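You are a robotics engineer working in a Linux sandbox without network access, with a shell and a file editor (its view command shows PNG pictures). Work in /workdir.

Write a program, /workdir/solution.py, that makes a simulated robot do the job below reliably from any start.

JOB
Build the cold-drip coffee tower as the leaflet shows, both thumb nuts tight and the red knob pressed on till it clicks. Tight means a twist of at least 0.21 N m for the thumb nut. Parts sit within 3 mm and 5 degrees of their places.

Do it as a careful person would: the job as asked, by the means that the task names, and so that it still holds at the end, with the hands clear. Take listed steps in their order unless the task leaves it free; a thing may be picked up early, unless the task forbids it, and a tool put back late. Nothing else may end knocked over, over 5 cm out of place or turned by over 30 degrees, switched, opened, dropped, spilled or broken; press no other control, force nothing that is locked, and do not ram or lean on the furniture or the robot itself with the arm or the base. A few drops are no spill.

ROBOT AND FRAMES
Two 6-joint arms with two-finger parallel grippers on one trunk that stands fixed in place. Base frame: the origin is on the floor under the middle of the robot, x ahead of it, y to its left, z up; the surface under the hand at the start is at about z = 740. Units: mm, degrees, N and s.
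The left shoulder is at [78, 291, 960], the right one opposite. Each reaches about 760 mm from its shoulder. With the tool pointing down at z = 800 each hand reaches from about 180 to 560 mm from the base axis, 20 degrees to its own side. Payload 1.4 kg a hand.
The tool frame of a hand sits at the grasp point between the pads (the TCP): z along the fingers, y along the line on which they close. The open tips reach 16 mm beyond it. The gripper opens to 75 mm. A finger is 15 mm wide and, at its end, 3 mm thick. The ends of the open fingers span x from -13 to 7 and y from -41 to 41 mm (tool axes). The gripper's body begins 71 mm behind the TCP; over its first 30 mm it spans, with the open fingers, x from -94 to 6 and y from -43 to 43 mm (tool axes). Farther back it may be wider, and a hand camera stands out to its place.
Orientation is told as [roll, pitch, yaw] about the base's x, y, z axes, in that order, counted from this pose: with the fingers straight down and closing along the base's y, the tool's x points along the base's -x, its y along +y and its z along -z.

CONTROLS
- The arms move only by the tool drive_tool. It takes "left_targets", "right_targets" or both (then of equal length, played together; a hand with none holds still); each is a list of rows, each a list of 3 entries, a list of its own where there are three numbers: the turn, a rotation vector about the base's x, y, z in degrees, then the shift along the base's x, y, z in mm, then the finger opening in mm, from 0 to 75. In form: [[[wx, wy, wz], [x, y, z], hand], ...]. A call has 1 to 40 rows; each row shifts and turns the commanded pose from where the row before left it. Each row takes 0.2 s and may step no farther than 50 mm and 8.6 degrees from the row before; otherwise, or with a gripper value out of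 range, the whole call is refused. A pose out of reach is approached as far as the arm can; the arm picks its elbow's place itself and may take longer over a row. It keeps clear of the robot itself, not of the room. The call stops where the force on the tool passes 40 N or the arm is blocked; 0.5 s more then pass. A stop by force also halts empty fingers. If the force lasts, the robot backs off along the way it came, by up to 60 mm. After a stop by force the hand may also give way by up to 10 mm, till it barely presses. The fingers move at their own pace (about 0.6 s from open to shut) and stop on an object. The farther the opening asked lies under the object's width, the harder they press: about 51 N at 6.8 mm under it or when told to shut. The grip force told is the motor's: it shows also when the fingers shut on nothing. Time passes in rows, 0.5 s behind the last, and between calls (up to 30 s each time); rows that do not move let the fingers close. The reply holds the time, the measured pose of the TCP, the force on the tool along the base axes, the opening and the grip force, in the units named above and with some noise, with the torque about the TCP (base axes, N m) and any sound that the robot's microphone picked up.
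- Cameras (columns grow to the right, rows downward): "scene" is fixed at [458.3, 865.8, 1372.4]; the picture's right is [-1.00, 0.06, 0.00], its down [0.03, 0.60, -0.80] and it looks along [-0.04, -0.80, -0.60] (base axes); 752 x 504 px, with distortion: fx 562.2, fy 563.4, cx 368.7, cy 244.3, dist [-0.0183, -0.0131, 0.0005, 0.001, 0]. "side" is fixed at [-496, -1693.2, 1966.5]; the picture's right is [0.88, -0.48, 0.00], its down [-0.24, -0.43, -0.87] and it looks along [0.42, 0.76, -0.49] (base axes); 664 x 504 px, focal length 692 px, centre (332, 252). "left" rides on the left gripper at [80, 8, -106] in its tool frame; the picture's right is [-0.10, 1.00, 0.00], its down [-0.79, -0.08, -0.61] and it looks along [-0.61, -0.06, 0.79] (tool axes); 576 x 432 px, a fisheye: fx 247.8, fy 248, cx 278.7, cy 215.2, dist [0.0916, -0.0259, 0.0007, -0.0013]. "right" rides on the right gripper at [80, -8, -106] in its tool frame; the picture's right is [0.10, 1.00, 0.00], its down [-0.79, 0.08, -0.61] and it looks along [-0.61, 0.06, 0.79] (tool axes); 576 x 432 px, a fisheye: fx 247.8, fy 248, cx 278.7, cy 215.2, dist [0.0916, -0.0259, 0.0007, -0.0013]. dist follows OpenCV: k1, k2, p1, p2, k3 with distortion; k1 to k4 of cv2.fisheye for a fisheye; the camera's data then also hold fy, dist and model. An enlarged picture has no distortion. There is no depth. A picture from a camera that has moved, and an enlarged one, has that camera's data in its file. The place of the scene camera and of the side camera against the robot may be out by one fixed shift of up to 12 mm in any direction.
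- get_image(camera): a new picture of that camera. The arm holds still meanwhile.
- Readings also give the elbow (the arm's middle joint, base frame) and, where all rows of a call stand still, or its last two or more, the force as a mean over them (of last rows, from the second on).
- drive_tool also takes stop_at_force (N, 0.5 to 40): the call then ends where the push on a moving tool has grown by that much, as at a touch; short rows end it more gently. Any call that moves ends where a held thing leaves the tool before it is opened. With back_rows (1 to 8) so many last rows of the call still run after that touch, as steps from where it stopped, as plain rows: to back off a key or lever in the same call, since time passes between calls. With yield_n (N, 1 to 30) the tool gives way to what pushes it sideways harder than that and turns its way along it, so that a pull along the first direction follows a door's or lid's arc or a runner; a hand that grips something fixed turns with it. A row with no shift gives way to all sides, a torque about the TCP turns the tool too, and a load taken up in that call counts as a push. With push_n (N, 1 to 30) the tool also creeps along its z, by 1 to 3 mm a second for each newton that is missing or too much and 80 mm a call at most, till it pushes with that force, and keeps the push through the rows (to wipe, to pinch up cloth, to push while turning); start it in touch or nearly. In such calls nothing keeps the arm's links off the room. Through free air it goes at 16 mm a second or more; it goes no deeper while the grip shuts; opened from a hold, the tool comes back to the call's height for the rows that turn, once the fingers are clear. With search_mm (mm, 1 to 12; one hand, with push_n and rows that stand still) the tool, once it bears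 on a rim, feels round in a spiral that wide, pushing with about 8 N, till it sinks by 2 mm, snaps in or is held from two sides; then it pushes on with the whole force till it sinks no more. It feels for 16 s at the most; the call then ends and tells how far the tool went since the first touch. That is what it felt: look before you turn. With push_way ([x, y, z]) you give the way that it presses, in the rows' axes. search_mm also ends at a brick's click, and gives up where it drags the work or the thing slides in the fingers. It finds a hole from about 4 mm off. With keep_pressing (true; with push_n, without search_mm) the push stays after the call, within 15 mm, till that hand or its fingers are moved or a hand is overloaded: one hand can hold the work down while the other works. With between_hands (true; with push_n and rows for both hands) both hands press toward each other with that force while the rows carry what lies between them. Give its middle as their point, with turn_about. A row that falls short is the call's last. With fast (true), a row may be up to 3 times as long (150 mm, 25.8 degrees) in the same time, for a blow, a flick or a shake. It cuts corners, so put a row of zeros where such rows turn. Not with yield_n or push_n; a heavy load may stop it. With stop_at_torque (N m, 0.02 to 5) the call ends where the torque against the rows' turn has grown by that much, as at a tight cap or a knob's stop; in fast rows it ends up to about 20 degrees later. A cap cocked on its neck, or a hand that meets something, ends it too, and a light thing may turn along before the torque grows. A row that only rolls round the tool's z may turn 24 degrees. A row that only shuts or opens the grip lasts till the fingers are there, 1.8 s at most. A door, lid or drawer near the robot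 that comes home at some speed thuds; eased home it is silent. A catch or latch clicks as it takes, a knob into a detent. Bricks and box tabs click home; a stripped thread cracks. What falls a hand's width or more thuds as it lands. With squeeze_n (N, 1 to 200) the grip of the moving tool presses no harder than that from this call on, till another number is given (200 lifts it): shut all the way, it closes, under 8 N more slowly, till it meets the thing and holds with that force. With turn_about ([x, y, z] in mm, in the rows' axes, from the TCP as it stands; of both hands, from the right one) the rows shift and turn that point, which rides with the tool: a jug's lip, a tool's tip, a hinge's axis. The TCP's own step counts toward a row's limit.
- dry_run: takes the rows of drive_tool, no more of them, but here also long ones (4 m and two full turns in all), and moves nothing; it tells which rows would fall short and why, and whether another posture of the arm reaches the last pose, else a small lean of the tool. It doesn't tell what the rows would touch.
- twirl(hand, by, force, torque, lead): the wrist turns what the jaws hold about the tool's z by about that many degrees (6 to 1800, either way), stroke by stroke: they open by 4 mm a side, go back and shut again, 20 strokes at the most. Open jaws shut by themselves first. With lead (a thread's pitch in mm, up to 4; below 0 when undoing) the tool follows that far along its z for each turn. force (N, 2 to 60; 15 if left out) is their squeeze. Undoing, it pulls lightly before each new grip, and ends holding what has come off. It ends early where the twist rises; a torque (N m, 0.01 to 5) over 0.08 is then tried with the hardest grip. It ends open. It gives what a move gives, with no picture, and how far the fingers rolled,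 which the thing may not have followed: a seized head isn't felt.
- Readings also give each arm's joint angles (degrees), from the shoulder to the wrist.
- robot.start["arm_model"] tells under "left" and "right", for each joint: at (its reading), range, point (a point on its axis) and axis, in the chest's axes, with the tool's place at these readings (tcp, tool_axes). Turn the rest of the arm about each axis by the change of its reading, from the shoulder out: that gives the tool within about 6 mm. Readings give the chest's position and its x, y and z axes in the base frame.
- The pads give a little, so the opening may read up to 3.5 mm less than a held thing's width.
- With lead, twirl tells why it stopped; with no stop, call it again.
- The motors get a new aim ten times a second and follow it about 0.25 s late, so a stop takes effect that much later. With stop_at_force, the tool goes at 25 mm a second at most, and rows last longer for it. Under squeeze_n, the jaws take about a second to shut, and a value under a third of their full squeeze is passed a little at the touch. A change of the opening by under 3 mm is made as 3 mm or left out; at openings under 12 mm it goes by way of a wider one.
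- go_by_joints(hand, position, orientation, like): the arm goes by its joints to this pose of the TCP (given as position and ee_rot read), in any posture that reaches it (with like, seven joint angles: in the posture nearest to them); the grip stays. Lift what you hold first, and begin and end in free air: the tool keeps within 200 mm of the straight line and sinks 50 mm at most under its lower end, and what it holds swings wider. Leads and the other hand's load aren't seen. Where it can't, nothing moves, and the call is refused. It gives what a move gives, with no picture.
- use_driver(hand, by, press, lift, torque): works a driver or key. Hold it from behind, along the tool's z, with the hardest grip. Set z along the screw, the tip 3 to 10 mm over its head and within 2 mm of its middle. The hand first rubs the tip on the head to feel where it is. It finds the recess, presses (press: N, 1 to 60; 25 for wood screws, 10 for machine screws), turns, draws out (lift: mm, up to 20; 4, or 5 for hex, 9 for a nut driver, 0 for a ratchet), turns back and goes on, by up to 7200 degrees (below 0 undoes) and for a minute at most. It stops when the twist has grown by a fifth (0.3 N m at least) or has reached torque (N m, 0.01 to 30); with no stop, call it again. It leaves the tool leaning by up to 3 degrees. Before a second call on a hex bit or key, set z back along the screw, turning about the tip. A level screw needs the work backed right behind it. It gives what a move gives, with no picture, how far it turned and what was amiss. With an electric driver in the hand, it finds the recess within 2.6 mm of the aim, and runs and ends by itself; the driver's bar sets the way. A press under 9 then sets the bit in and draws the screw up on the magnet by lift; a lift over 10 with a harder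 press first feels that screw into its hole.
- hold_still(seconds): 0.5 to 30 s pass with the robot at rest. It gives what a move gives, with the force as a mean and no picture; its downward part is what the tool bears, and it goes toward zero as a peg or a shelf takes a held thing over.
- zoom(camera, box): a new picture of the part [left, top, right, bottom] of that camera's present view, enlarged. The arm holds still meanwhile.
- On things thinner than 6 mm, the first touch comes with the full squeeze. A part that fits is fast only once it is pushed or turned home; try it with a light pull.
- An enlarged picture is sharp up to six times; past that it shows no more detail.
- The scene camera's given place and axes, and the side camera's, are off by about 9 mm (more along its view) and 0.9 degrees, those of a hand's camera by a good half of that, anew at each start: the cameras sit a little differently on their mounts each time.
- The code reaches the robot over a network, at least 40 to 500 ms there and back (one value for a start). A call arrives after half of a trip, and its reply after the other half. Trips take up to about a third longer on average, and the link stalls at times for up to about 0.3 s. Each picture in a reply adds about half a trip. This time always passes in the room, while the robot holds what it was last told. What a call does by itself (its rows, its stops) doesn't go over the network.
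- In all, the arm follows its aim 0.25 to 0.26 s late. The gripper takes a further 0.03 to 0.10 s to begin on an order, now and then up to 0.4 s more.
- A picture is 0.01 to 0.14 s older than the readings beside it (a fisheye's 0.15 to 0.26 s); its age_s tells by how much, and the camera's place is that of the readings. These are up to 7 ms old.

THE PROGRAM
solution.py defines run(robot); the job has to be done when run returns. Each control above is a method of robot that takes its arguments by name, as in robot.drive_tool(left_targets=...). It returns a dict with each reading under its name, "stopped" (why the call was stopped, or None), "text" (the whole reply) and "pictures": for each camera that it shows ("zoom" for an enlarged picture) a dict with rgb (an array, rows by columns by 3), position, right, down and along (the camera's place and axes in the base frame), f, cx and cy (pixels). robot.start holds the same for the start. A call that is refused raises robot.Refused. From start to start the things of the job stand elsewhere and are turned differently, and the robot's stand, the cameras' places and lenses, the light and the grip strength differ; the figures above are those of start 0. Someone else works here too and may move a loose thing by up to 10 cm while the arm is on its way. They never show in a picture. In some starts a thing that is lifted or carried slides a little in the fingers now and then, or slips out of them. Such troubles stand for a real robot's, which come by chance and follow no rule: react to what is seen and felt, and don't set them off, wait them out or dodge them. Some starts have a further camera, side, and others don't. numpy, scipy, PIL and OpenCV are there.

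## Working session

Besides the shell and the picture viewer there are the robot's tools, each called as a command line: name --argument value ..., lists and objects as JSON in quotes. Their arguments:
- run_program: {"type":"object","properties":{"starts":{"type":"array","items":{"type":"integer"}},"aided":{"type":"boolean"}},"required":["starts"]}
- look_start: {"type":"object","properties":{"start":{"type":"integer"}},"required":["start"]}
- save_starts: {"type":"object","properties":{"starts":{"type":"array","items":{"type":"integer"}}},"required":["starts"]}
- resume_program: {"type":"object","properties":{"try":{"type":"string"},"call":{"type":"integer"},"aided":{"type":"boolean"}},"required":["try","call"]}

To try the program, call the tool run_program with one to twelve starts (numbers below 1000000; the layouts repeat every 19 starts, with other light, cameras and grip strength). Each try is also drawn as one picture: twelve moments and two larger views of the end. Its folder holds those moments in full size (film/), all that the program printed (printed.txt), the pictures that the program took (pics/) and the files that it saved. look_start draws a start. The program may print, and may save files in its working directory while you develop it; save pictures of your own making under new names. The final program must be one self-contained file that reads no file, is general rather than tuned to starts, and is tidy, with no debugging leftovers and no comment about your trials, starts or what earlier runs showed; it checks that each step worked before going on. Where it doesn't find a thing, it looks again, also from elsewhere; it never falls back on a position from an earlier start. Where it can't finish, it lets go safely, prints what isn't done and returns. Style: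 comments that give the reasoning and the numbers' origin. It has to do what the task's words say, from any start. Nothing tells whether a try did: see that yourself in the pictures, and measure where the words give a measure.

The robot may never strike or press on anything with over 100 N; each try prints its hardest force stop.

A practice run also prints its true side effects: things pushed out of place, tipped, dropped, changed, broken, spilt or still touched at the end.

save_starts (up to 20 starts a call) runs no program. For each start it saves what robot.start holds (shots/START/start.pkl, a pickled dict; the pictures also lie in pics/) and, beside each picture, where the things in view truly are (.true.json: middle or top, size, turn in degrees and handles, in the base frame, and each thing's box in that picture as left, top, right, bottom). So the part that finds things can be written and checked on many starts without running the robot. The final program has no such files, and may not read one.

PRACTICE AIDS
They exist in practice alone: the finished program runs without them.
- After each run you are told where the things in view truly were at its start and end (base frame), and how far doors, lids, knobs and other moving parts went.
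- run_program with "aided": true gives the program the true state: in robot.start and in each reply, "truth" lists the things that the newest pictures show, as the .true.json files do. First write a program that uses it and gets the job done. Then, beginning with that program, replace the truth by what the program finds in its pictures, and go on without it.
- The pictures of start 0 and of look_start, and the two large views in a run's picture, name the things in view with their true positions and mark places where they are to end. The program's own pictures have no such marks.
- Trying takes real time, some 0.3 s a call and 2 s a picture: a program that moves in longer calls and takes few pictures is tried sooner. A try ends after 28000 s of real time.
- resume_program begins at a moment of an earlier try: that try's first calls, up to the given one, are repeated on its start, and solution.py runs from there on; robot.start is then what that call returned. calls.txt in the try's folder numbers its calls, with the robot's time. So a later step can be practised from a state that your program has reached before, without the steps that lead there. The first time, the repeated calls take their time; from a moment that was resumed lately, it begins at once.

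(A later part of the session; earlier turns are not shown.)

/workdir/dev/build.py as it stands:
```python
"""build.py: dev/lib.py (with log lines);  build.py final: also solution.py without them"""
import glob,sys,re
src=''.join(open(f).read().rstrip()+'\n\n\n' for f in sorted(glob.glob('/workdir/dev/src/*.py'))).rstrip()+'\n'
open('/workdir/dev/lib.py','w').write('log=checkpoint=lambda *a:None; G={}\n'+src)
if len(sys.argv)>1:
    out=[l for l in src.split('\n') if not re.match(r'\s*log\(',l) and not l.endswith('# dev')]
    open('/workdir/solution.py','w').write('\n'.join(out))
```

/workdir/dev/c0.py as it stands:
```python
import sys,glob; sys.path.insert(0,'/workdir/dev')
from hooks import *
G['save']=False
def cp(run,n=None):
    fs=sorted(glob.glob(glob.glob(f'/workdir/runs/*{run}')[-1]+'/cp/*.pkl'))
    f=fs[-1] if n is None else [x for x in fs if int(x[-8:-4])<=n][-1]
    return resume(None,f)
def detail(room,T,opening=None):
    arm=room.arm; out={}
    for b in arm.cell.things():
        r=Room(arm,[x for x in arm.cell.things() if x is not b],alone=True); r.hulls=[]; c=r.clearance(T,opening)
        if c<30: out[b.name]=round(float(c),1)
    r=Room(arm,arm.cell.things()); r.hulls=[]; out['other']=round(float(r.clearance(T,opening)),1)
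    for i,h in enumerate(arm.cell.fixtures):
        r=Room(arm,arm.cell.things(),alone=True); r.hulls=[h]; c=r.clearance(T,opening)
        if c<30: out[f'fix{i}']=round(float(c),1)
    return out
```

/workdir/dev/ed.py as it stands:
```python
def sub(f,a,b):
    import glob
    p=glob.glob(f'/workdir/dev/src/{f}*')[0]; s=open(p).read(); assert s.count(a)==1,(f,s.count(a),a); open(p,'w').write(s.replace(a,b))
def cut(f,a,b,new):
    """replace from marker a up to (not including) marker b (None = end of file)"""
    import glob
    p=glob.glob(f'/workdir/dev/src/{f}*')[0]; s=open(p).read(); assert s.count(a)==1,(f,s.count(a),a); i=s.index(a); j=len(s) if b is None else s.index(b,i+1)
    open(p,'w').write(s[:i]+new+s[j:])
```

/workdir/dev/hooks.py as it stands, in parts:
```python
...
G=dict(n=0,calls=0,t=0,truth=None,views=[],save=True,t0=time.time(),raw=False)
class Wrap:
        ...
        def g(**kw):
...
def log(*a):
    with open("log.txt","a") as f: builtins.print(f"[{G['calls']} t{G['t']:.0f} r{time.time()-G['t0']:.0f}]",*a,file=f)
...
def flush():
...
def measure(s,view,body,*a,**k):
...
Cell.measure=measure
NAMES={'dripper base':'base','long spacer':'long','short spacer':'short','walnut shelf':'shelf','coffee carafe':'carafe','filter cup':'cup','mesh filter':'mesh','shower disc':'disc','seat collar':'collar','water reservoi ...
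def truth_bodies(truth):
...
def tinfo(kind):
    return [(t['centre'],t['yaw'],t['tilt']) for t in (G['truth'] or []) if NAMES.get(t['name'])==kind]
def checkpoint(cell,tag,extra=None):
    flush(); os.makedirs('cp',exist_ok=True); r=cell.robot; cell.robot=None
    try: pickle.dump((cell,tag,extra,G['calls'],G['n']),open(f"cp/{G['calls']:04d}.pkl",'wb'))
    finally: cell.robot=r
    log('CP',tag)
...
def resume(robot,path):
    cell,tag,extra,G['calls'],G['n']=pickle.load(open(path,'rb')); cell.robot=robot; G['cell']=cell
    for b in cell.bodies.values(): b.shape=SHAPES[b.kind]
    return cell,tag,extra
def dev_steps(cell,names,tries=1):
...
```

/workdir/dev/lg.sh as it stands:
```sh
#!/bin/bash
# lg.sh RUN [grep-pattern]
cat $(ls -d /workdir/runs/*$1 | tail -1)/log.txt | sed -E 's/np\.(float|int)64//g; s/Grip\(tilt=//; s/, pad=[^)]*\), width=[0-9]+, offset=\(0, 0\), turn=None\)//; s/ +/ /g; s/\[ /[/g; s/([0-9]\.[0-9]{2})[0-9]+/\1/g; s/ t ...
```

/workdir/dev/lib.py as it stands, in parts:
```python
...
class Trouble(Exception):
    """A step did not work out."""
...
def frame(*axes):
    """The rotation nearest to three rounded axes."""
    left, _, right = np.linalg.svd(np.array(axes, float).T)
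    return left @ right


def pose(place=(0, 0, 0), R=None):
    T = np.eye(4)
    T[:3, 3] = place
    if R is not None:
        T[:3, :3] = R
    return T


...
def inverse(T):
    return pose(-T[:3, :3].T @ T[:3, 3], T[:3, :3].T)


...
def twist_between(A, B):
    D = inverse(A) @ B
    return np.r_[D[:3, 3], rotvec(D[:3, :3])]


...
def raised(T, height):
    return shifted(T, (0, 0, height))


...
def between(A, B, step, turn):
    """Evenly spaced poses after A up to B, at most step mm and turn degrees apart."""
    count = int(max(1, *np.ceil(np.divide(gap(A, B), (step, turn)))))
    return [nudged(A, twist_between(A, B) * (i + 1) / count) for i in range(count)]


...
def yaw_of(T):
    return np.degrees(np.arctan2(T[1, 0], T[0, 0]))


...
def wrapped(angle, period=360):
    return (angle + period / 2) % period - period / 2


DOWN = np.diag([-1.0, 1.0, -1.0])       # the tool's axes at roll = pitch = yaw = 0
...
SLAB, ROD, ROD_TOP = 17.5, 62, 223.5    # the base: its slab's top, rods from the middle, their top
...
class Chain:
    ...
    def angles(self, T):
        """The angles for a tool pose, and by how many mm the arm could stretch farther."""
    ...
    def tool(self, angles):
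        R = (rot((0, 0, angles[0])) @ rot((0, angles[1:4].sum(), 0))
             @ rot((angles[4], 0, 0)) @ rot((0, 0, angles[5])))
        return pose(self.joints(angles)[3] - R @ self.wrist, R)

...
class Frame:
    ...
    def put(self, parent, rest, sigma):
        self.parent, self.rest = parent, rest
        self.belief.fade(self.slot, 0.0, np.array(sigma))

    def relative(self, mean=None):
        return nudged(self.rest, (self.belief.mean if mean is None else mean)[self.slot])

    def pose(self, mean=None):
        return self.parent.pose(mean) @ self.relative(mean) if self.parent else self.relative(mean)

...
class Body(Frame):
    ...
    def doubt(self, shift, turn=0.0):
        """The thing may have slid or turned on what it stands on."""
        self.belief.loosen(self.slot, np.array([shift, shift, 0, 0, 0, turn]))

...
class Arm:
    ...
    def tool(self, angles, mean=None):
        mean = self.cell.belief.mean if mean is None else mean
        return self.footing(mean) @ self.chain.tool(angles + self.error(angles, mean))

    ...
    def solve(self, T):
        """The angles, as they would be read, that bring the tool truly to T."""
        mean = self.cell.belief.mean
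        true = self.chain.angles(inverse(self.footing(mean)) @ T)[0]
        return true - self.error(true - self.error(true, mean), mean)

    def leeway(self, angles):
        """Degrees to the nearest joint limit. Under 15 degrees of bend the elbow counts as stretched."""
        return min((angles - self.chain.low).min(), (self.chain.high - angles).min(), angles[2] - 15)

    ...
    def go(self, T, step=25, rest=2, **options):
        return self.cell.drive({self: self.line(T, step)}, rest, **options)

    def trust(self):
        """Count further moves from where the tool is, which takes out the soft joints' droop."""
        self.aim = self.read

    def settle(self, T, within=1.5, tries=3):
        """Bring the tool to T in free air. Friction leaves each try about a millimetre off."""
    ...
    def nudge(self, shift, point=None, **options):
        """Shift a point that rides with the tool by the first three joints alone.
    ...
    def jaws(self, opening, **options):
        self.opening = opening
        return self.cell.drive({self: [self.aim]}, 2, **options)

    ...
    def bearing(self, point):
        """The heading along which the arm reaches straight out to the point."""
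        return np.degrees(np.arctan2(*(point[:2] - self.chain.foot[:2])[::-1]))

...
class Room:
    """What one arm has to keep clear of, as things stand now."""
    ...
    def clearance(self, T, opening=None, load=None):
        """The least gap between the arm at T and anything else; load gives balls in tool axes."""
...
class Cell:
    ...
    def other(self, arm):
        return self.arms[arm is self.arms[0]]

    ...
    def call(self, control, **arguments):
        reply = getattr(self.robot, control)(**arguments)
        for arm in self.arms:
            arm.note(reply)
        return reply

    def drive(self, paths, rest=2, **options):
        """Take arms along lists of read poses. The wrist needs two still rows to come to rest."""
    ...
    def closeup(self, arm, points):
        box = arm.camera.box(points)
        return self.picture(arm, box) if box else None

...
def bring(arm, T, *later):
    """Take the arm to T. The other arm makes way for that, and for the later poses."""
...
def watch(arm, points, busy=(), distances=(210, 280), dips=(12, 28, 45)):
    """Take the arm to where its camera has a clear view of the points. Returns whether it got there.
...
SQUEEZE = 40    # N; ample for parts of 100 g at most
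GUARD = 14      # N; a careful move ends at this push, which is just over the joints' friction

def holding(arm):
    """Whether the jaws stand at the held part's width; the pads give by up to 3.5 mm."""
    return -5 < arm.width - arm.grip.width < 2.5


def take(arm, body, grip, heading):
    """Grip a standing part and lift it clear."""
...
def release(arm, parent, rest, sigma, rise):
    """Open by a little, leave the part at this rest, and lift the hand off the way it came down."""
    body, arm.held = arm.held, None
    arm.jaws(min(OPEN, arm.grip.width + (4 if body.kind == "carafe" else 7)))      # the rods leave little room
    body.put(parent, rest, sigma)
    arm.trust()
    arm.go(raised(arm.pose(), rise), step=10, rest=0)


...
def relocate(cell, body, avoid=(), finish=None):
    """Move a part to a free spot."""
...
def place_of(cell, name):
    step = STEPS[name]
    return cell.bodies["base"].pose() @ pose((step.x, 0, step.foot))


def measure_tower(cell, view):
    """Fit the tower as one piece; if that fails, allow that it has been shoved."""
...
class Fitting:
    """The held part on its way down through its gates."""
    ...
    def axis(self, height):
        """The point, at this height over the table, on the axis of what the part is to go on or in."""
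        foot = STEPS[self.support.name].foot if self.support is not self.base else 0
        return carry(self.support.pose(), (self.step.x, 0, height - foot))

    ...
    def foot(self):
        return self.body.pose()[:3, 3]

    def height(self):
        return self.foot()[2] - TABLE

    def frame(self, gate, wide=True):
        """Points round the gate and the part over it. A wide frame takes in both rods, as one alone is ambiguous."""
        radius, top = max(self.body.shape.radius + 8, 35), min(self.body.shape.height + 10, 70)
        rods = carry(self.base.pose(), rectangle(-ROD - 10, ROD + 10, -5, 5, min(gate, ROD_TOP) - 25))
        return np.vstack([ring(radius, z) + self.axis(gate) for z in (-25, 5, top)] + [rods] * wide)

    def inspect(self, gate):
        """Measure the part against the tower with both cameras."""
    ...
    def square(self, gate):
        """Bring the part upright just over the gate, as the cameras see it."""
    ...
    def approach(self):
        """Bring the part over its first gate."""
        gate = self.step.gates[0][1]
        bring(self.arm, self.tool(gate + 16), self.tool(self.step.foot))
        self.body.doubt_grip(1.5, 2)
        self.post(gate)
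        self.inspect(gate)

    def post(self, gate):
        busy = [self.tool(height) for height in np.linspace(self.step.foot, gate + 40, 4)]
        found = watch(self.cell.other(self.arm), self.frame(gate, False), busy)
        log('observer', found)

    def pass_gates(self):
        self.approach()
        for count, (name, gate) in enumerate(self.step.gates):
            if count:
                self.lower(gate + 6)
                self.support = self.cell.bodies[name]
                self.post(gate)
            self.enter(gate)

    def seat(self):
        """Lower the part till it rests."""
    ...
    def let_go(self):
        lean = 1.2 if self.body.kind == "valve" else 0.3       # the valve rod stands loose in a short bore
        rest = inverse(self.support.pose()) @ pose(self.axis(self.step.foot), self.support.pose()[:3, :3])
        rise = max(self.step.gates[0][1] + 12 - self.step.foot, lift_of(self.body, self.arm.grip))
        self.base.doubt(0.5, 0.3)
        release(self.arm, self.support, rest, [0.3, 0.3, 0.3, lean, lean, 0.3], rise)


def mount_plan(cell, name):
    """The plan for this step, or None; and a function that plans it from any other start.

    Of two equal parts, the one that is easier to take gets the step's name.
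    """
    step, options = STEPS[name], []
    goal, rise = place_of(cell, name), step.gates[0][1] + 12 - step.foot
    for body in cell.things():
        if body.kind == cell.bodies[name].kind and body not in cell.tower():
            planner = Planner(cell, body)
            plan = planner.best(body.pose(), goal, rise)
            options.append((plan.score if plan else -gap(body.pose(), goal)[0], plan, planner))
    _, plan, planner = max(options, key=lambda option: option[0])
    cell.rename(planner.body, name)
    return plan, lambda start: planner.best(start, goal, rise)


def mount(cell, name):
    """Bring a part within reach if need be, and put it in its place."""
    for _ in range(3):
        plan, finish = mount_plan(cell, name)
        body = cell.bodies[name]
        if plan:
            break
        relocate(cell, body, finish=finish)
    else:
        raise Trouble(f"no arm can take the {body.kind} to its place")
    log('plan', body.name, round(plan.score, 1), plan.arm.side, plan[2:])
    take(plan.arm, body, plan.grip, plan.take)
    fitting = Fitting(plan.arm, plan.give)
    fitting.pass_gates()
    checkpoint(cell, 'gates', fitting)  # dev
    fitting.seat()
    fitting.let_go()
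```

View /workdir/pics/m.png

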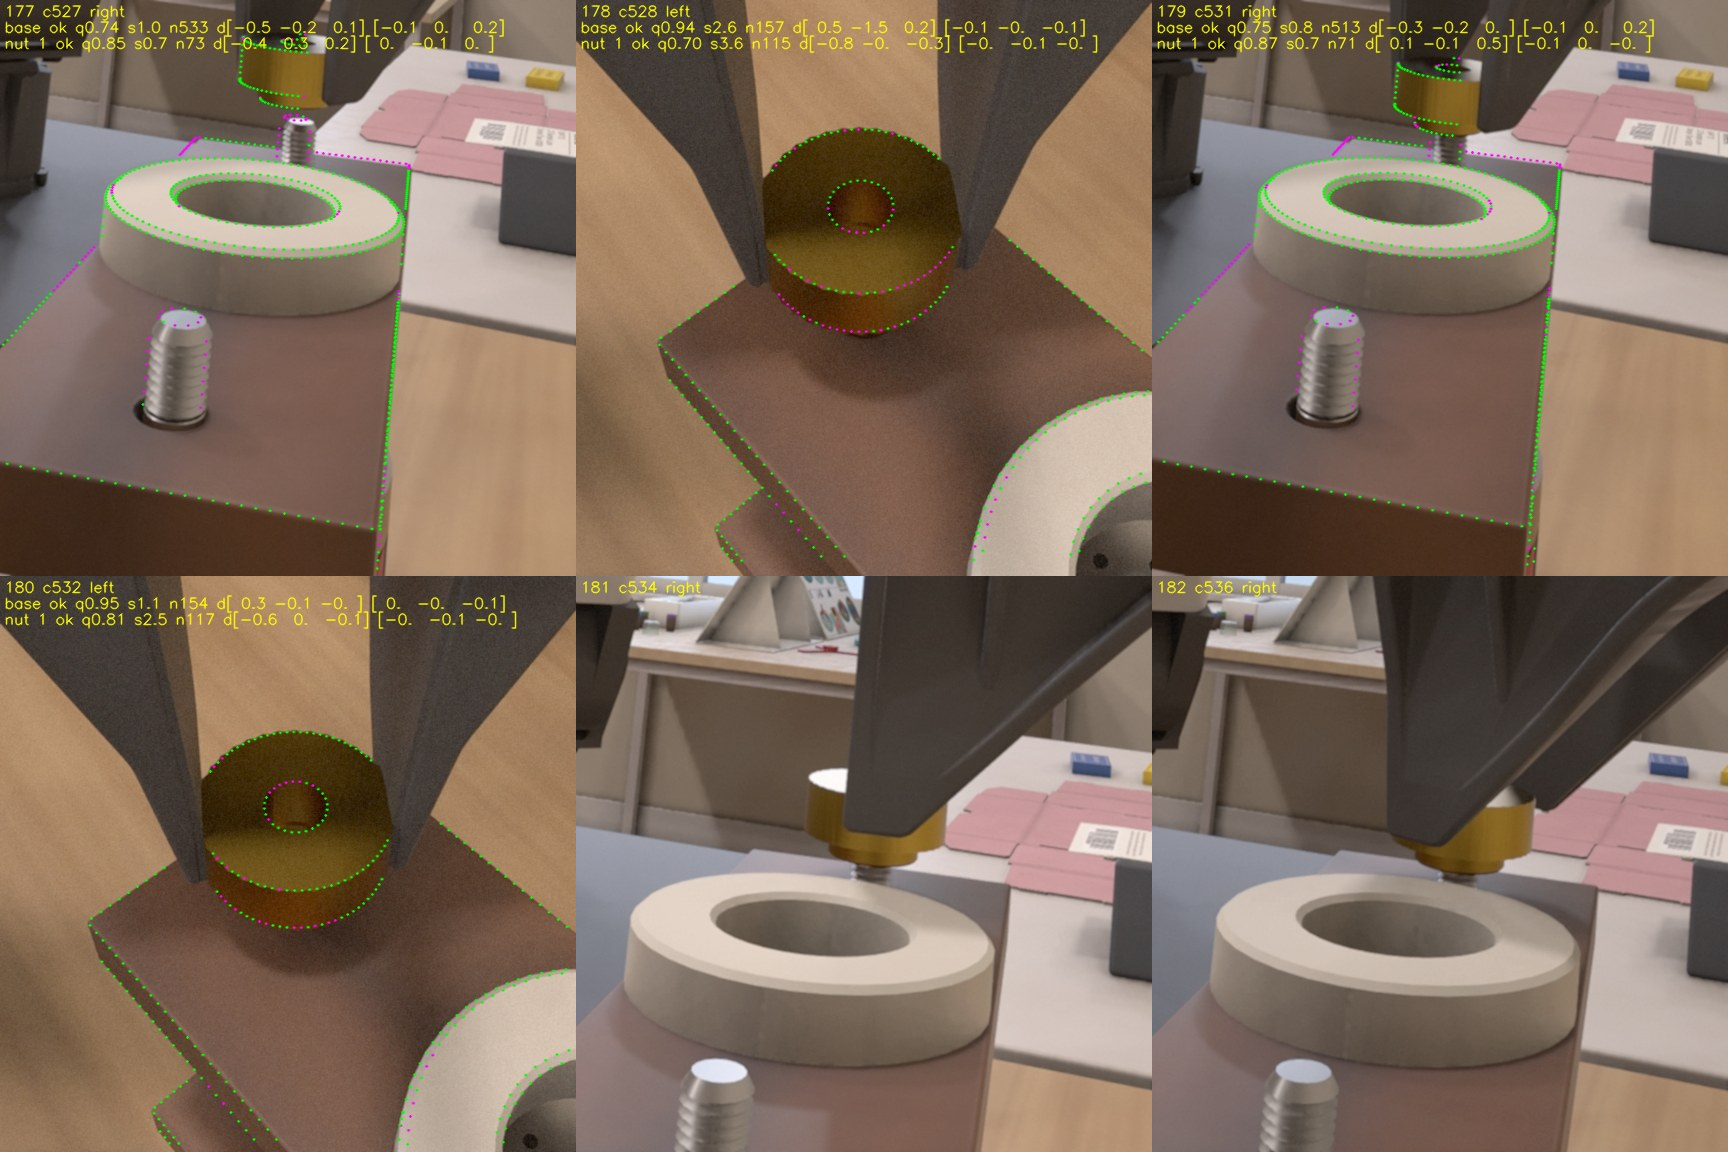

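```bash
cd /workdir; W=300 dev/lg.sh 022_start10 | grep -E 'plan|reloc|inspect|centre|left_contact|closed' | head -12; python3 - <<'E'
import sys; sys.path.insert(0,'dev')
from c0 import *
for run,n in (('022_start10',509),('021_start3',None)):
    cell,tag,_=cp(run,n)
    print(run,cell.bodies['base'].pose()[:3,3])
    for arm in cell.arms:
        print(arm.side,arm.chain.low,arm.chain.high,arm.chain.links,arm.chain.wrist,'off',cell.belief.mean[arm.offset],cell.belief.mean[arm.mount])
        P=max((place_of(cell,n) for n in ('nut 1','nut 2')),key=lambda T:arm.sign*T[1,3]); g=GRIPS['nut'][0]; b=arm.bearing(P[:3,3])
        print('  ',[(d,round(arm.solve(g.tool(raised(P,12),b+d))[3],1),round(arm.solve(g.tool(raised(P,12),b+d))[5])) for d in range(-120,121,30)])
E
```

```text
[509 r946] plan 9.32 left (0, tip=4.5, (105), (60))
[518 r965] closed 26.1 [-0.68 -0.07 -0.06 0.24 -0.05 -0.2 ]
[524 r988] inspect [4.05 -2.82 17.95] lean 0.7 yaw -36.5
[528 r994] inspect [-0.76 0.32 3.64] lean 0.2 yaw -36.6
[529 r996] centre [-0.42 -0.1 2.84]
left_contact_force: [1.1, 0.7, 5.3]
[532 r1002] inspect [0.35 -0.01 -2.02] lean 0.9 yaw -36.4
left_contact_force: [-2.0, 1.1, 0.2]
left_contact_force: [-1.2, 2.1, 0.1]
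022_start10 [294.12  -4.52 740.  ]
left [-172.99  -88.02  -11.74  -74.25  -88.   -117.99] [148.01 117.98 161.26 101.75  88.   118.01] [264.   252.3   73.99] [ -43.99    0.02 -166.28] off [ 0.38 -0.22  0.02 -3.72  1.43 -0.39] [-8.32  3.25  2.47  0.13 -0.18]
   [(-120, np.float64(94.5), 114), (-90, np.float64(95.7), 84), (-60, np.float64(97.3), 55), (-30, np.float64(98.7), 28), (0, np.float64(99.3), 1), (30, np.float64(98.8), -26), (60, np.float64(97.3), -53), (90, np.float64(95.7), -81), (120, np.float64(94.5), -112)]
right [-148.    -87.99  -11.77  -74.24  -88.   -118.01] [173.   118.01 161.23 101.76  88.   117.99] [263.99 252.23  74.02] [ -44.01    0.   -166.26] off [ 0.06  1.72 -0.54  2.96  1.49  2.37] [13.24  0.48 -3.48 -0.01 -2.06]
   [(-120, np.float64(88.2), 111), (-90, np.float64(89.1), 81), (-60, np.float64(90.4), 52), (-30, np.float64(91.6), 25), (0, np.float64(92.1), -2), (30, np.float64(91.7), -29), (60, np.float64(90.6), -56), (90, np.float64(89.3), -84), (120, np.float64(88.3), -115)]
021_start3 [294.5   -3.42 740.  ]
left [-173.    -87.99  -11.75  -74.25  -88.   -118.01] [148.   118.01 161.25 101.75  88.   117.99] [264.04 252.26  74.03] [ -43.97    0.02 -166.22] off [0.61 0.14 0.22 1.76 0.13 0.17] [ 9.91  0.48 -1.11  0.17 -0.51]
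   [(-120, np.float64(89.3), 111), (-90, np.float64(90.3), 81), (-60, np.float64(91.6), 53), (-30, np.float64(92.8), 25), (0, np.float64(93.2), -1), (30, np.float64(92.7), -28), (60, np.float64(91.5), -55), (90, np.float64(90.2), -83), (120, np.float64(89.2), -114)]
right [-148.    -88.    -11.76  -74.24  -88.   -118.01] [173.   118.   161.24 101.76  88.   117.99] [264.03 252.3   74.04] [ -44.06   -0.06 -166.32] off [ 0.16  0.7  -0.62 -1.2   0.51 -2.03] [-5.19  1.03 -0.68 -0.17 -0.83]
   [(-120, np.float64(92.6), 114), (-90, np.float64(93.8), 83), (-60, np.float64(95.4), 55), (-30, np.float64(96.7), 28), (0, np.float64(97.3), 1), (30, np.float64(96.7), -26), (60, np.float64(95.3), -53), (90, np.float64(93.8), -82), (120, np.float64(92.6), -112)]
```

```bash
cd /workdir; cat > /tmp/e.py <<'E'
import sys; sys.path.insert(0,'/workdir/dev')
from ed import *
cut('80','    def post(self, gate):','    def pass_gates','''    def busy(self, gate):
        """Poses that the working hand will pass through."""
        return [self.tool(height) for height in np.linspace(self.step.foot, gate + 40, 4)]

    def post(self, gate):
        found = watch(self.cell.other(self.arm), self.frame(gate, False), self.busy(gate))
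        log('observer', found)

''')
sub('80',"bring(self.arm, self.tool(gate + 16), self.tool(self.step.foot))","bring(self.arm, self.tool(gate + 16), *self.busy(gate))")
sub('80','def mount_plan(cell, name):','''class Screwing(Fitting):
    """A thumb nut. The strokes are the program's own, as only it knows where the tool's axis truly is."""

    PITCH = 1.25        # of the M8 thread

    def __init__(self, arm, heading):
        super().__init__(arm, heading)
        room = Room(arm, [self.body], alone=True)

        def possible(heading):
            poses = [self.hand(heading, height) for height in (self.step.foot + 4, ROD_TOP + 16)]
            return all(arm.leeway(arm.solve(T)) > 2 and room.clearance(T, 38) > 2 for T in poses)

        # A stroke runs clockwise seen from above, over 150 degrees at the most.
        first = last = heading
        for _ in range(30):
            first += 5 * (first - last < 150 and possible(first + 5))
            last -= 5 * (first - last < 150 and possible(last - 5))
        self.heading, self.last = first, last
        log('sweep', first, last)

    def hand(self, heading, height):
        return self.arm.grip.tool(pose(self.axis(height)), heading)

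    def busy(self, gate):
        return [self.hand(heading, gate) for heading in np.linspace(self.heading, self.last, 6)]

    def sweep(self, first, last, start, end, **options):
        """Turn the hand about the rod between two headings, while it goes from one nut height to another."""
        count = int(abs(first - last) / 7.5) + 2
        poses = map(self.hand, np.linspace(first, last, count), np.linspace(start, end, count))
        path = [self.arm.chain.tool(self.arm.solve(T)) for T in poses]
        return self.cell.drive({self.arm: between(self.arm.aim, path[0], 5, 6) + path[1:]}, **options)


def mount_plan(cell, name):''')
E
python3 /tmp/e.py; python3 dev/build.py; cat > solution.py <<'E'
import sys; sys.path.insert(0,'/workdir/dev')
from hooks import *
def run(robot):
    robot=Wrap(robot); G['verbose']=1; G['raw']=True
    cell,tag,f=resume(robot,'/workdir/runs/021_start10/cp/0505.pkl')
    f.seat(); f.let_go(); checkpoint(cell,'nut 1')
    for name in ('nut 1','nut 2'):
        for _ in range(3):
            plan, finish = mount_plan(cell, name)
            body = cell.bodies[name]
            if plan: break
            relocate(cell, body, finish=finish)
        log('plan',plan.score,plan.arm.side,plan[2:])
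        take(plan.arm, body, plan.grip, plan.take)
        f = Screwing(plan.arm, plan.give); f.approach(); arm=f.arm; S=arm.side
        f.square(ROD_TOP)
        for d in (4.5,7):
            r=arm.nudge(f.axis(ROD_TOP-d)-f.foot(),f.foot(),stop_at_force=GUARD); log('down',r[S+'_contact_force'])
            f.inspect(ROD_TOP)
        h=f.height(); total=0
        def look():
            f.base.doubt(.6,.4)
            for a in (cell.other(arm),arm):
                v=cell.closeup(a,f.frame(ROD_TOP,a is not arm))
                if measure_tower(cell,v): cell.measure(v,body,least=.5)
            log('look h',round(f.height(),2),'hand off',twist_between(f.hand(yaw_of(arm.pose()@inverse(pose(R=DOWN))),f.height()),arm.pose()),tinfo('nut'),tinfo('base'))
        for k in range(26):
            span=f.heading-f.last
            r=f.sweep(f.heading,f.last,h-1,h-1-span/360*1.25,stop_at_torque=0.3 if name=='nut 1' else 0.2)
            got=wrapped(f.heading-yaw_of(arm.pose()@inverse(pose(R=DOWN)))-90)+90; total+=got
            log('stroke',k,round(got),round(total),r[S+'_contact_force'],r[S+'_torque'],arm.width)
            if r['stopped']: log(r['text'])
            if k==0:
                f.inspect(ROD_TOP); h=f.height(); arm.held=None
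            else: h-=got/360*1.25
            body.put(f.base,pose((f.step.x,0,h)),[.2,.2,.5,.3,.3,.1])
            if k<2: look()
            arm.jaws(37)
            f.sweep(f.heading-got,f.heading,h,h)
            look(); h=f.height()
            if r['stopped']: break
            arm.jaws(0,squeeze_n=40)
        checkpoint(cell,'stopped',f)
        for tq in (0.3,):
            if name=='nut 1':
                arm.jaws(0,squeeze_n=200); hd=f.heading
                for j in range(12):
                    r=f.sweep(hd,hd-3,h,h,rest=3); hd-=3
                    log('tight',j,round(yaw_of(arm.pose()@inverse(pose(R=DOWN))),1),hd,r[S+'_torque'],r[S+'_contact_force'],(arm.chain.angles(arm.aim)[0]-arm.angles),tinfo('nut'),tinfo('base'))
                    if abs(r[S+'_torque'][2])>0.45: break
                arm.trust(); arm.jaws(37)
            else:
                r=cell.call('twirl',hand=S,by=180,force=15,lead=1.25,torque=tq); log(r['text']); arm.opening=arm.width
        arm.trust(); arm.go(raised(arm.pose(),35))
    checkpoint(cell,'reservoir')
    dev_steps(cell,['reservoir','valve','lid'],2)
    checkpoint(cell,'knob')
    flush()
E
```

```text
(no output)
```

resume_program --try "021_start10" --call 505 --aided true

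```text
start 10: the program ran to its end; ended at 1527 s after 372 calls; force stops 0; side effects: none; picture: runs/023_start10/film.png
truly, at the start (base frame, mm): dripper base middle [370.0, 101.0, 852.0], turned -78.0 degrees; long spacer middle [540.0, 449.0, 800.0], turned -90.0 degrees; short spacer middle [540.0, 349.0, 785.0], turned -90.0 degrees; walnut shelf middle [450.0, 339.0, 746.0], turned -84.0 degrees; long spacer middle [540.0, 399.0, 800.0], turned -90.0 degrees; short spacer middle [541.0, 299.0, 785.0], turned -90.0 degrees; walnut shelf middle [335.0, 333.0, 746.0], turned -115.0 degrees; coffee carafe middle [549.0, 39.0, 777.0], turned -107.0 degrees; filter cup middle [530.0, 177.0, 773.0], turned 0.0 degrees; mesh filter middle [367.0, -320.0, 754.0], turned 64.0 degrees; shower disc middle [324.0, -67.0, 748.0], turned -115.0 degrees; seat collar middle [475.0, -82.0, 748.0], turned -43.0 degrees; water reservoir middle [508.0, -237.0, 779.0], turned -83.0 degrees; valve rod middle [541.0, 249.0, 799.0], turned -90.0 degrees; reservoir lid middle [365.0, -213.0, 748.0], turned 52.0 degrees; thumb nut middle [467.0, 516.0, 747.0], turned -89.0 degrees
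truly, at the end (base frame, mm): dripper base middle [283.0, -11.0, 852.0], turned -85.0 degrees; long spacer middle [288.0, -73.0, 808.0], turned -171.0 degrees; short spacer middle [288.0, -73.0, 905.0], turned -152.0 degrees; walnut shelf middle [283.0, -11.0, 946.0], turned -85.0 degrees; long spacer middle [278.0, 51.0, 808.0], turned 155.0 degrees; short spacer middle [278.0, 51.0, 905.0], turned -136.0 degrees; walnut shelf middle [283.0, -11.0, 864.0], turned 95.0 degrees; coffee carafe middle [283.0, -10.0, 795.0], turned -79.0 degrees; filter cup middle [283.0, -12.0, 877.0], turned -79.0 degrees; mesh filter middle [282.0, -12.0, 887.0], turned 121.0 degrees; shower disc middle [283.0, -12.0, 911.0], turned -148.0 degrees; seat collar middle [283.0, -10.0, 953.0], turned -32.0 degrees; water reservoir middle [282.0, -10.0, 977.0], turned -36.0 degrees; valve rod middle [282.0, -9.0, 991.0], turned -149.0 degrees; reservoir lid middle [282.0, -8.0, 1017.0], turned 82.0 degrees; thumb nut middle [278.0, 51.0, 966.0], turned 37.0 degrees
```

```bash
cd /workdir; W=230 dev/lg.sh 023_start10 | grep -E 'plan|sweep|down|stroke|look|tight|SOUND|STOPPED|TROUBLE|fingers rolled|stopped' | sed 's/hand off//' | cut -c1-200 | awk 'NR<=40'
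```

```text
[509 r11] plan 9.32 left (0, tip=4.5, (105), (60))
[518 r28] sweep 75 40
[535 r62] down [-0.7, 0.6, -0.4]
[538 r68] down [-0.3, 2.4, 4.6]
[541 r77] stroke 0 34 34 [-0.2, 1.3, 2.5] [0.22, 0.1, 0.02] 26.1
[545 r83] look h 218.72  [-1.14 -0.31 0.5 -0.01 0.21 0. ] [([279.0, 57.0, 966.0], -152.0, 0)] [([286.0, -5.0, 852.0], -83.0, 0)]
[549 r88] look h 218.69  [-0.58 -1.2 0.74 -0.11 0.22 0. ] [([279.0, 57.0, 966.0], -152.0, 0)] [([286.0, -5.0, 852.0], -83.0, 0)]
[551 r94] stroke 1 34 68 [-1.9, 0.3, -1.9] [0.23, 0.11, 0.01] 26.1
[553 r97] look h 218.64  [-0.79 -0.34 1.59 -0.2 0.04 0. ] [([279.0, 57.0, 966.0], 174.0, 0)] [([286.0, -5.0, 852.0], -83.0, 0)]
[557 r102] look h 218.62  [-0.16 -0.32 0.59 0.11 0.26 -0. ] [([279.0, 57.0, 966.0], 174.0, 0)] [([286.0, -5.0, 852.0], -83.0, 0)]
[559 r107] stroke 2 34 103 [-0.2, 0.2, 0.8] [0.22, 0.19, 0.05] 26.5
[563 r112] look h 218.49  [-0.27 -0.59 0.99 -0.02 0.26 0. ] [([279.0, 57.0, 966.0], 141.0, 0)] [([286.0, -5.0, 852.0], -83.0, 0)]
[565 r118] stroke 3 34 137 [-0.7, 0.2, -0.2] [0.23, 0.22, 0.05] 26.9
[569 r123] look h 218.34  [-0.61 -0.39 0.96 -0.13 0.15 0. ] [([279.0, 57.0, 966.0], 108.0, 0)] [([286.0, -5.0, 852.0], -83.0, 0)]
[571 r129] STOPPED drive_tool stopped in row 8 (left hand): the torque grew by the amount asked; the commanded pose is now the measured one
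[571 r129] stroke 4 34 171 [2.2, -0.4, 0.7] [0.03, -0.04, 0.03] 26.9
stopped in row 8 (left hand): the torque grew by the amount asked; the commanded pose is now the measured one
[575 r134] look h 218.22  [-0.71 1.76 1.22 -0.29 -0.05 -0. ] [([279.0, 57.0, 966.0], 74.0, 0)] [([286.0, -5.0, 852.0], -83.0, 0)]
[575 r134] CP stopped
[577 r139] tight 0 73.2 72 [0.16, 0.2, 0.05] [0.3, -1.2, -0.6] [-0.02 0.51 -0.78 0.52 0.06 1.24] [([278.0, 57.0, 966.0], 72.0, 0)] [([285.0, -5.0, 852.0], -83.0, 0)]
[578 r141] tight 1 70.4 69 [0.12, 0.26, 0.04] [0.9, -0.4, -0.6] [0.01 0.29 -0.54 0.31 0.08 1.44] [([279.0, 57.0, 966.0], 69.0, 0)] [([286.0, -5.0, 852.0], -83.0, 0)]
[579 r144] tight 2 67.4 66 [0.22, 0.22, 0.03] [0.2, 0.1, 0.1] [-0.01 0.47 -0.72 0.45 0.11 1.4 ] [([278.0, 57.0, 966.0], 66.0, 0)] [([286.0, -5.0, 852.0], -83.0, 0)]
[580 r147] tight 3 64.4 63 [0.03, 0.24, 0.03] [0.8, 0.1, -0.2] [-0.02 0.23 -0.46 0.26 0.07 1.36] [([279.0, 57.0, 966.0], 63.0, 0)] [([286.0, -5.0, 852.0], -83.0, 0)]
[581 r149] tight 4 61.1 60 [-0.06, 0.09, 0.05] [-1.9, 1.2, -0.1] [-0.09 0.1 -0.33 0.18 0.09 1.07] [([279.0, 57.0, 966.0], 60.0, 0)] [([286.0, -5.0, 852.0], -83.0, 0)]
[582 r152] tight 5 58.6 57 [0.24, 0.24, 0.06] [-0.4, -0.1, -0.7] [0.02 0.42 -0.67 0.39 0.09 1.65] [([278.0, 57.0, 966.0], 58.0, 0)] [([286.0, -5.0, 852.0], -83.0, 0)]
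[583 r154] tight 6 55.1 54 [-0.04, 0.09, 0.07] [-0.9, 1.3, -1.6] [-0.15 0.12 -0.31 0.24 0.05 0.96] [([279.0, 57.0, 966.0], 54.0, 0)] [([286.0, -5.0, 852.0], -83.0, 0)]
[584 r156] tight 7 52.4 51 [0.27, 0.29, 0.06] [-0.9, 0.6, -0.9] [-0.02 0.39 -0.62 0.45 0.14 1.38] [([278.0, 57.0, 966.0], 51.0, 0)] [([286.0, -5.0, 852.0], -83.0, 0)]
[585 r159] tight 8 49.5 48 [0.17, 0.25, 0.0] [1.3, 0.1, 0.3] [-0.02 0.4 -0.63 0.41 0.15 1.46] [([279.0, 57.0, 966.0], 48.0, 0)] [([286.0, -5.0, 852.0], -83.0, 0)]
[586 r162] tight 9 46.1 45 [0.15, 0.3, 0.02] [0.7, 0.0, 1.1] [-0.05 0.27 -0.46 0.34 0.11 1.02] [([279.0, 57.0, 966.0], 45.0, 0)] [([286.0, -5.0, 852.0], -83.0, 0)]
[587 r165] tight 10 43.1 42 [0.03, -0.04, 0.01] [-1.7, 1.2, -0.8] [-0.14 0.19 -0.37 0.26 0.04 1. ] [([279.0, 57.0, 966.0], 42.0, 0)] [([286.0, -5.0, 852.0], -83.0, 0)]
[588 r168] tight 11 40.7 39 [0.42, 0.29, 0.0] [0.4, -1.1, -0.8] [-0.1 0.62 -0.89 0.59 0.07 1.63] [([279.0, 57.0, 966.0], 40.0, 0)] [([286.0, -4.0, 852.0], -83.0, 0)]
[606 r206] set down at [421.05 37.78 737.99] 0.63
[609 r209] plan 13.49 right (0, tip=4.5, (-45), (-45))
[622 r230] sweep 75 -75
[631 r257] down [0.0, -1.4, -0.8]
[634 r264] down [-0.5, -0.9, 3.3]
[637 r282] stroke 0 148 148 [-0.9, -0.8, -0.6] [0.03, -0.11, 0.05] 26.5
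[641 r289] look h 218.59  [-0.45 0.39 0.44 0.35 -0.34 0. ] [([279.0, 57.0, 966.0], 40.0, 0)] [([286.0, -4.0, 852.0], -83.0, 0)]
[645 r296] look h 218.59  [-0.42 -1.54 1. 0.6 0.18 -0. ] [([279.0, 57.0, 966.0], 40.0, 0)] [([286.0, -4.0, 852.0], -83.0, 0)]
[647 r310] stroke 1 148 296 [0.2, -0.2, -0.2] [0.12, -0.26, 0.01] 26.5
```

```bash
cd /workdir; W=230 dev/lg.sh 023_start10 | grep -E 'plan|sweep|down|stroke|look|tight|SOUND|STOPPED|TROUBLE|fingers rolled|stopped|torque' | sed -E 's/hand off//; s/\[\(\[.*//' | cut -c1-150 | awk 'NR>40'; W=400 dev/lg.sh 023_start10 | grep -B3 -A6 'fingers rolled' | tail -8
```

```text
[645 r296] look h 218.59  [-0.42 -1.54 1. 0.6 0.18 -0. ] 
[647 r310] stroke 1 148 296 [0.2, -0.2, -0.2] [0.12, -0.26, 0.01] 26.5
[649 r313] look h 218.16  [-0.01 0.47 0.23 0.71 -0.49 0. ] 
[653 r320] look h 218.12  [-0.35 -2.42 -0.15 0.57 0.33 -0. ] 
[655 r335] stroke 2 148 444 [0.3, 0.0, 1.8] [0.11, -0.3, 0.07] 26.9
[659 r342] look h 217.6  [-0.85 -0.48 0.89 0.59 0.34 -0. ] 
[661 r354] stroke 3 148 592 [0.4, 0.8, 0.2] [0.1, -0.24, 0.05] 26.9
[665 r361] look h 217.05  [0.15 -0.5 -0.52 0.54 0.47 -0. ] 
[667 r374] stroke 4 148 740 [-0.3, 0.5, 0.6] [0.0, -0.35, 0.05] 26.9
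[671 r381] look h 216.52  [-0.06 -1.06 -0.51 0.52 0.55 -0. ] 
[673 r394] stroke 5 148 888 [1.4, 1.1, 1.6] [-0.02, -0.01, 0.03] 26.9
[677 r403] look h 216.02  [-0.92 -0.8 -0.49 0.65 0.42 -0. ] 
[679 r415] stroke 6 148 1036 [-0.6, 0.8, 0.7] [0.12, -0.36, 0.05] 26.9
[683 r421] look h 215.48  [-0.34 -0.67 -0.89 0.49 0.42 -0. ] 
[685 r432] stroke 7 148 1184 [0.6, 0.4, -0.2] [0.08, -0.25, 0.02] 26.9
[689 r438] look h 215.0  [-0.28 -0.33 -1.37 0.48 0.39 -0. ] 
[691 r449] stroke 8 148 1331 [0.2, -0.2, 1.8] [0.23, -0.29, 0.04] 26.9
[695 r458] look h 214.43  [-0.2 -0.52 -1.5 0.54 0.33 -0. ] 
[697 r479] stroke 9 148 1479 [0.1, -0.1, 1.2] [0.16, -0.26, 0.06] 26.5
[701 r488] look h 213.92  [0.21 -0.26 -1.53 0.46 0.34 -0. ] 
[703 r508] stroke 10 148 1627 [1.1, -0.4, 1.5] [0.19, -0.3, 0.0] 26.5
[707 r515] look h 213.42  [0.06 0.86 -1.49 0.52 0.36 -0. ] 
[709 r533] stroke 11 148 1775 [1.1, 1.7, 2.2] [-0.01, -0.13, 0.06] 26.1
[713 r539] look h 212.77  [-0.63 0.02 -1.65 0.4 0.38 -0. ] 
[715 r554] stroke 12 148 1923 [-0.4, 0.6, 1.7] [0.05, -0.25, 0.06] 26.1
[719 r560] look h 212.3  [-0.45 -0.15 -1.84 0.51 0.42 -0. ] 
[721 r578] stroke 13 148 2071 [-1.9, -0.8, -0.7] [0.11, -0.31, 0.05] 26.1
[725 r585] look h 211.76  [-0.02 0.27 -1.96 0.49 0.36 -0. ] 
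[727 r601] stroke 14 147 2218 [2.1, -1.9, 4.2] [0.01, -0.03, 0.34] 26.1
[731 r608] look h 211.54  [-0.08 0.47 -1.68 0.59 0.43 -0. ] 
[733 r621] STOPPED drive_tool stopped in row 18 (right hand): the held thing left the tool; the commanded pose is now the measured one
[733 r621] stroke 15 117 2335 [-1.0, -0.1, -0.2] [0.03, -0.04, 0.0] 0.0
left_torque: [0.01, 0.0, -0.01]
right_torque: [0.03, -0.04, 0.0]
stopped in row 18 (right hand): the held thing left the tool; the commanded pose is now the measured one
[737 r632] look h 211.56  [-17.08 -9.38 1.46 -0.61 -1.19 -0.01] 
[737 r632] CP stopped
[738 r641] STOPPED twirl the jaws are shut, and hold nothing
left_torque: [0.01, -0.02, 0.0]
right_torque: [0.02, -0.04, -0.03]
fingers rolled: 0.0
strokes: 0
stopped: the jaws are shut, and hold nothing
[739 r642] plan reservoir 26.3 right (45, tip=52, (0), (45))
[762 r686] down [-0.43 -0.22 -2.25] [-0.3, 0.2, -0.9]
[773 r700] down [0.59 0.49 -2.7 ] [-0.8, -0.1, -0.6]
[781 r711] down [-0.98 -0.74 -4.3 ] [-1.0, -0.3, -1.0]
[787 r722] plan valve 25.8 left (45, tip=77, (0), (-60))
[812 r766] down [-0.5 0.14 -3.55] [0.0, 0.9, 0.2]
[821 r778] down [-1.06 1.19 -4.69] [-0.2, 1.1, -1.2]
[827 r793] plan lid 17.9 right (42, tip=8.5, (15), (45))
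[853 r843] down [0.65 -0.18 -2.58] [0.4, -0.1, 0.1]
[864 r861] down [-0.25 -0.21 -5.18] [-1.1, -0.8, -1.9]
[871 r877] down [0.52 -0.05 -3. ] [-0.2, 0.0, 0.8]
chest axes: [[1.0, 0.0, 0.0], [0.0, 1.0, 0.0], [0.0, 0.0, 1.0]]
fingers rolled: 0.0
strokes: 0
stopped: the jaws are shut, and hold nothing
[739 r642] CP reservoir
[739 r642] CP reservoir
[739 r642] plan reservoir 26.3 right (45, tip=52, (0), (45))
[742 r648] v 253 R reservoir ok q0.92 s0.7 n205 d[1.7 -0.9 0.2] [0. 0. -0.1]
```

```bash
cd /workdir
cat > /tmp/e.py <<'E'
import sys; sys.path.insert(0,'/workdir/dev')
from ed import *
cut('80','class Screwing(Fitting):','def mount_plan(cell, name):','''class Screwing(Fitting):
    """A thumb nut. The strokes are the program's own, as only it knows where the tool's axis truly is."""

    LEAD = 1.25 / 360   # mm per degree of the M8 thread
    START = 219         # the nut drops to this height before its thread takes
    TIGHT = 0.29        # N m; the task's 0.21 and 0.08 for the error of the reading

    def __init__(self, arm, heading):
        super().__init__(arm, heading)
        room = Room(arm, [self.body], alone=True)

        def possible(heading):
            T = self.hand(heading, self.START)
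            return arm.leeway(arm.solve(T)) > 1.2 and abs(arm.solve(T)[5]) < 110 and room.clearance(T, 38) > 2

        # A stroke runs clockwise seen from above, over 150 degrees at the most.
        first = last = heading
        for _ in range(30):
            first += 5 * (first - last < 150 and possible(first + 5))
            last -= 5 * (first - last < 150 and possible(last - 5))
        self.heading, self.span, self.drag = first, max(first - last, 20), []
        log('sweep', first, last)

    def hand(self, heading, height):
        return self.arm.grip.tool(pose(self.axis(height)), heading)

    def busy(self, gate):
        return [self.hand(self.heading - turn, gate) for turn in np.linspace(0, self.span, 6)]

    def sweep(self, start, end):
        """Turn the hand about the rod between two points of the stroke. Returns the twist at the end."""
        arm, height = self.arm, self.height() - 1       # a millimetre low, so as to press lightly
        turns = np.linspace(start, end, int(abs(end - start) / 7.5) + 2)
        path = [arm.chain.tool(arm.solve(self.hand(self.heading - turn, height))) for turn in turns]
        reply = self.cell.drive({arm: (between(arm.aim, path[0], 5, 6) + path[1:])[start > 0:]}, rest=3)
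        log('sweep', start, end, reply[arm.side + '_contact_force'], reply[arm.side + '_torque'], arm.width)
        if reply["stopped"]:
            raise Trouble(f"the hand was stopped on the nut: {reply['stopped']}")
        return reply[arm.side + "_torque"][2]

    def go_back(self, turned):
        """Open, return to the start of the stroke, and measure how low the nut now is."""
        arm, cell = self.arm, self.cell
        height = max(min(self.height(), self.START) - turned * self.LEAD, self.step.foot)
        arm.held = None
        arm.jaws(38)
        self.body.put(self.base, pose((self.step.x, 0, height)), [0.2, 0.2, 0.5, 0.3, 0.3, 0.1])
        arm.trust()
        self.sweep(turned, 0)
        self.base.doubt(0.6, 0.4)
        for each in (cell.other(arm), arm):
            view = cell.closeup(each, self.frame(ROD_TOP, each is not arm))
            if measure_tower(cell, view):
                cell.measure(view, self.body, least=0.5)
        log('nut at', self.body.relative()[:3, 3], 'off', twist_between(self.hand(self.heading, self.height()), arm.pose()))
        arm.settle(self.hand(self.heading, self.height()), within=1.2, tries=2)

    def grasp(self, squeeze):
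        self.arm.jaws(0, squeeze_n=squeeze)
        if not holding(self.arm):
            raise Trouble("the fingers missed the nut")

    def tighten(self, squeeze):
        """Turn on in short steps till the twist stays up. Returns that twist, beyond the free thread's drag.

        The pads slip on the nut at about 0.008 N m per newton, so the squeeze guards the thread.
        """
        self.grasp(squeeze)
        twists, turned = [0, 0], 0
        while turned + 7 <= self.span and min(twists[-2:]) < 0.15:
            twists.append(self.sweep(turned, turned + 7) - np.median(self.drag))
            turned += 7
        self.go_back(turned)
        return np.mean(twists[-2:])

    def seat(self):
        """Run the nut down with a light grip, and tighten it with a firm one."""
        self.arm.nudge((0, 0, self.START - 1 - self.height()), self.foot(), stop_at_force=6)
        for _ in range(int(3200 / self.span)):      # it takes six turns; half as many again are allowed for
            self.grasp(15)
            turn = np.clip((self.height() - self.step.foot) / self.LEAD, 20, self.span)
            self.drag.append(self.sweep(0, turn))
            self.go_back(turn)
            if self.body.relative()[2, 3] < self.step.foot + 0.25 or self.drag[-1] > np.median(self.drag) + 0.08:
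                break
        squeeze = SQUEEZE
        for _ in range(int(400 / self.span) + 2):
            twist = self.tighten(squeeze)
            log('twist', twist, squeeze, self.body.relative()[2, 3])
            if twist > self.TIGHT and self.body.relative()[2, 3] < self.step.foot + 1:
                return
            squeeze = HARDEST if twist > 0.1 else squeeze
        raise Trouble("the nut does not come tight")

    def let_go(self):
        self.arm.trust()
        self.arm.go(raised(self.arm.pose(), 30), step=10, rest=0)


''')
sub('75','''GUARD = 14 ''','''HARDEST = 200   # lifts the limit on the squeeze
GUARD = 14 ''')
sub('80','fitting = Fitting(plan.arm, plan.give)','fitting = {"nut": Screwing}.get(body.kind, Fitting)(plan.arm, plan.give)')
E
python3 /tmp/e.py; python3 dev/build.py; cat > solution.py <<'E'
import sys; sys.path.insert(0,'/workdir/dev')
from hooks import *
def run(robot):
    robot=Wrap(robot); G['verbose']=1; G['raw']=True
    cell,tag,f=resume(robot,'/workdir/runs/021_start10/cp/0505.pkl')
    f.seat(); f.let_go()
    dev_steps(cell,['nut 1','reservoir','valve','lid'],2)
    name='knob'
    for _ in range(3):
        plan, finish = mount_plan(cell, name)
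        body = cell.bodies[name]
        if plan: break
        relocate(cell, body, finish=finish)
    log('plan',plan.score,plan.arm.side,plan[2:])
    take(plan.arm, body, plan.grip, plan.take)
    f = Fitting(plan.arm, plan.give); f.approach(); arm=f.arm; S=arm.side; gate=299.5
    f.square(gate); checkpoint(cell,'knob',f)
    r=arm.nudge(f.axis(gate-4.5)-f.foot(),f.foot(),stop_at_force=GUARD); log('down',r[S+'_contact_force'])
    f.inspect(gate); data=[]
    for k in range(24):
        F=np.array(r.get(S+'_mean force',r[S+'_contact_force']))
        r=arm.nudge(np.r_[np.clip(F[:2]*.4,-1.5,1.5),-2],f.foot(),rest=3)
        F=np.array(r[S+'_contact_force']); data.append((arm.chain.angles(arm.aim)[0],arm.angles,F,r[S+'_torque'],r.get(S+'_mean force')))
        try: f.inspect(gate)
        except Trouble as e: log(e)
        log('press',F,r[S+'_torque'],data[-1][0]-data[-1][1],[k for k in r if not k.startswith(('left','right','chest'))])
        if 'click' in r['text']: log(r['text']); break
        if F[2]>33 or np.hypot(*F[:2])>8: break
    pickle.dump((arm.chain,data),open('press.pkl','wb'))
    arm.jaws(34); arm.held=None; arm.go(raised(arm.pose(),30)); arm.trust(); arm.go(raised(arm.pose(),20))
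    cell.closeup(cell.other(arm),f.frame(gate,False))
    flush()
E
```

```text
(no output)
```

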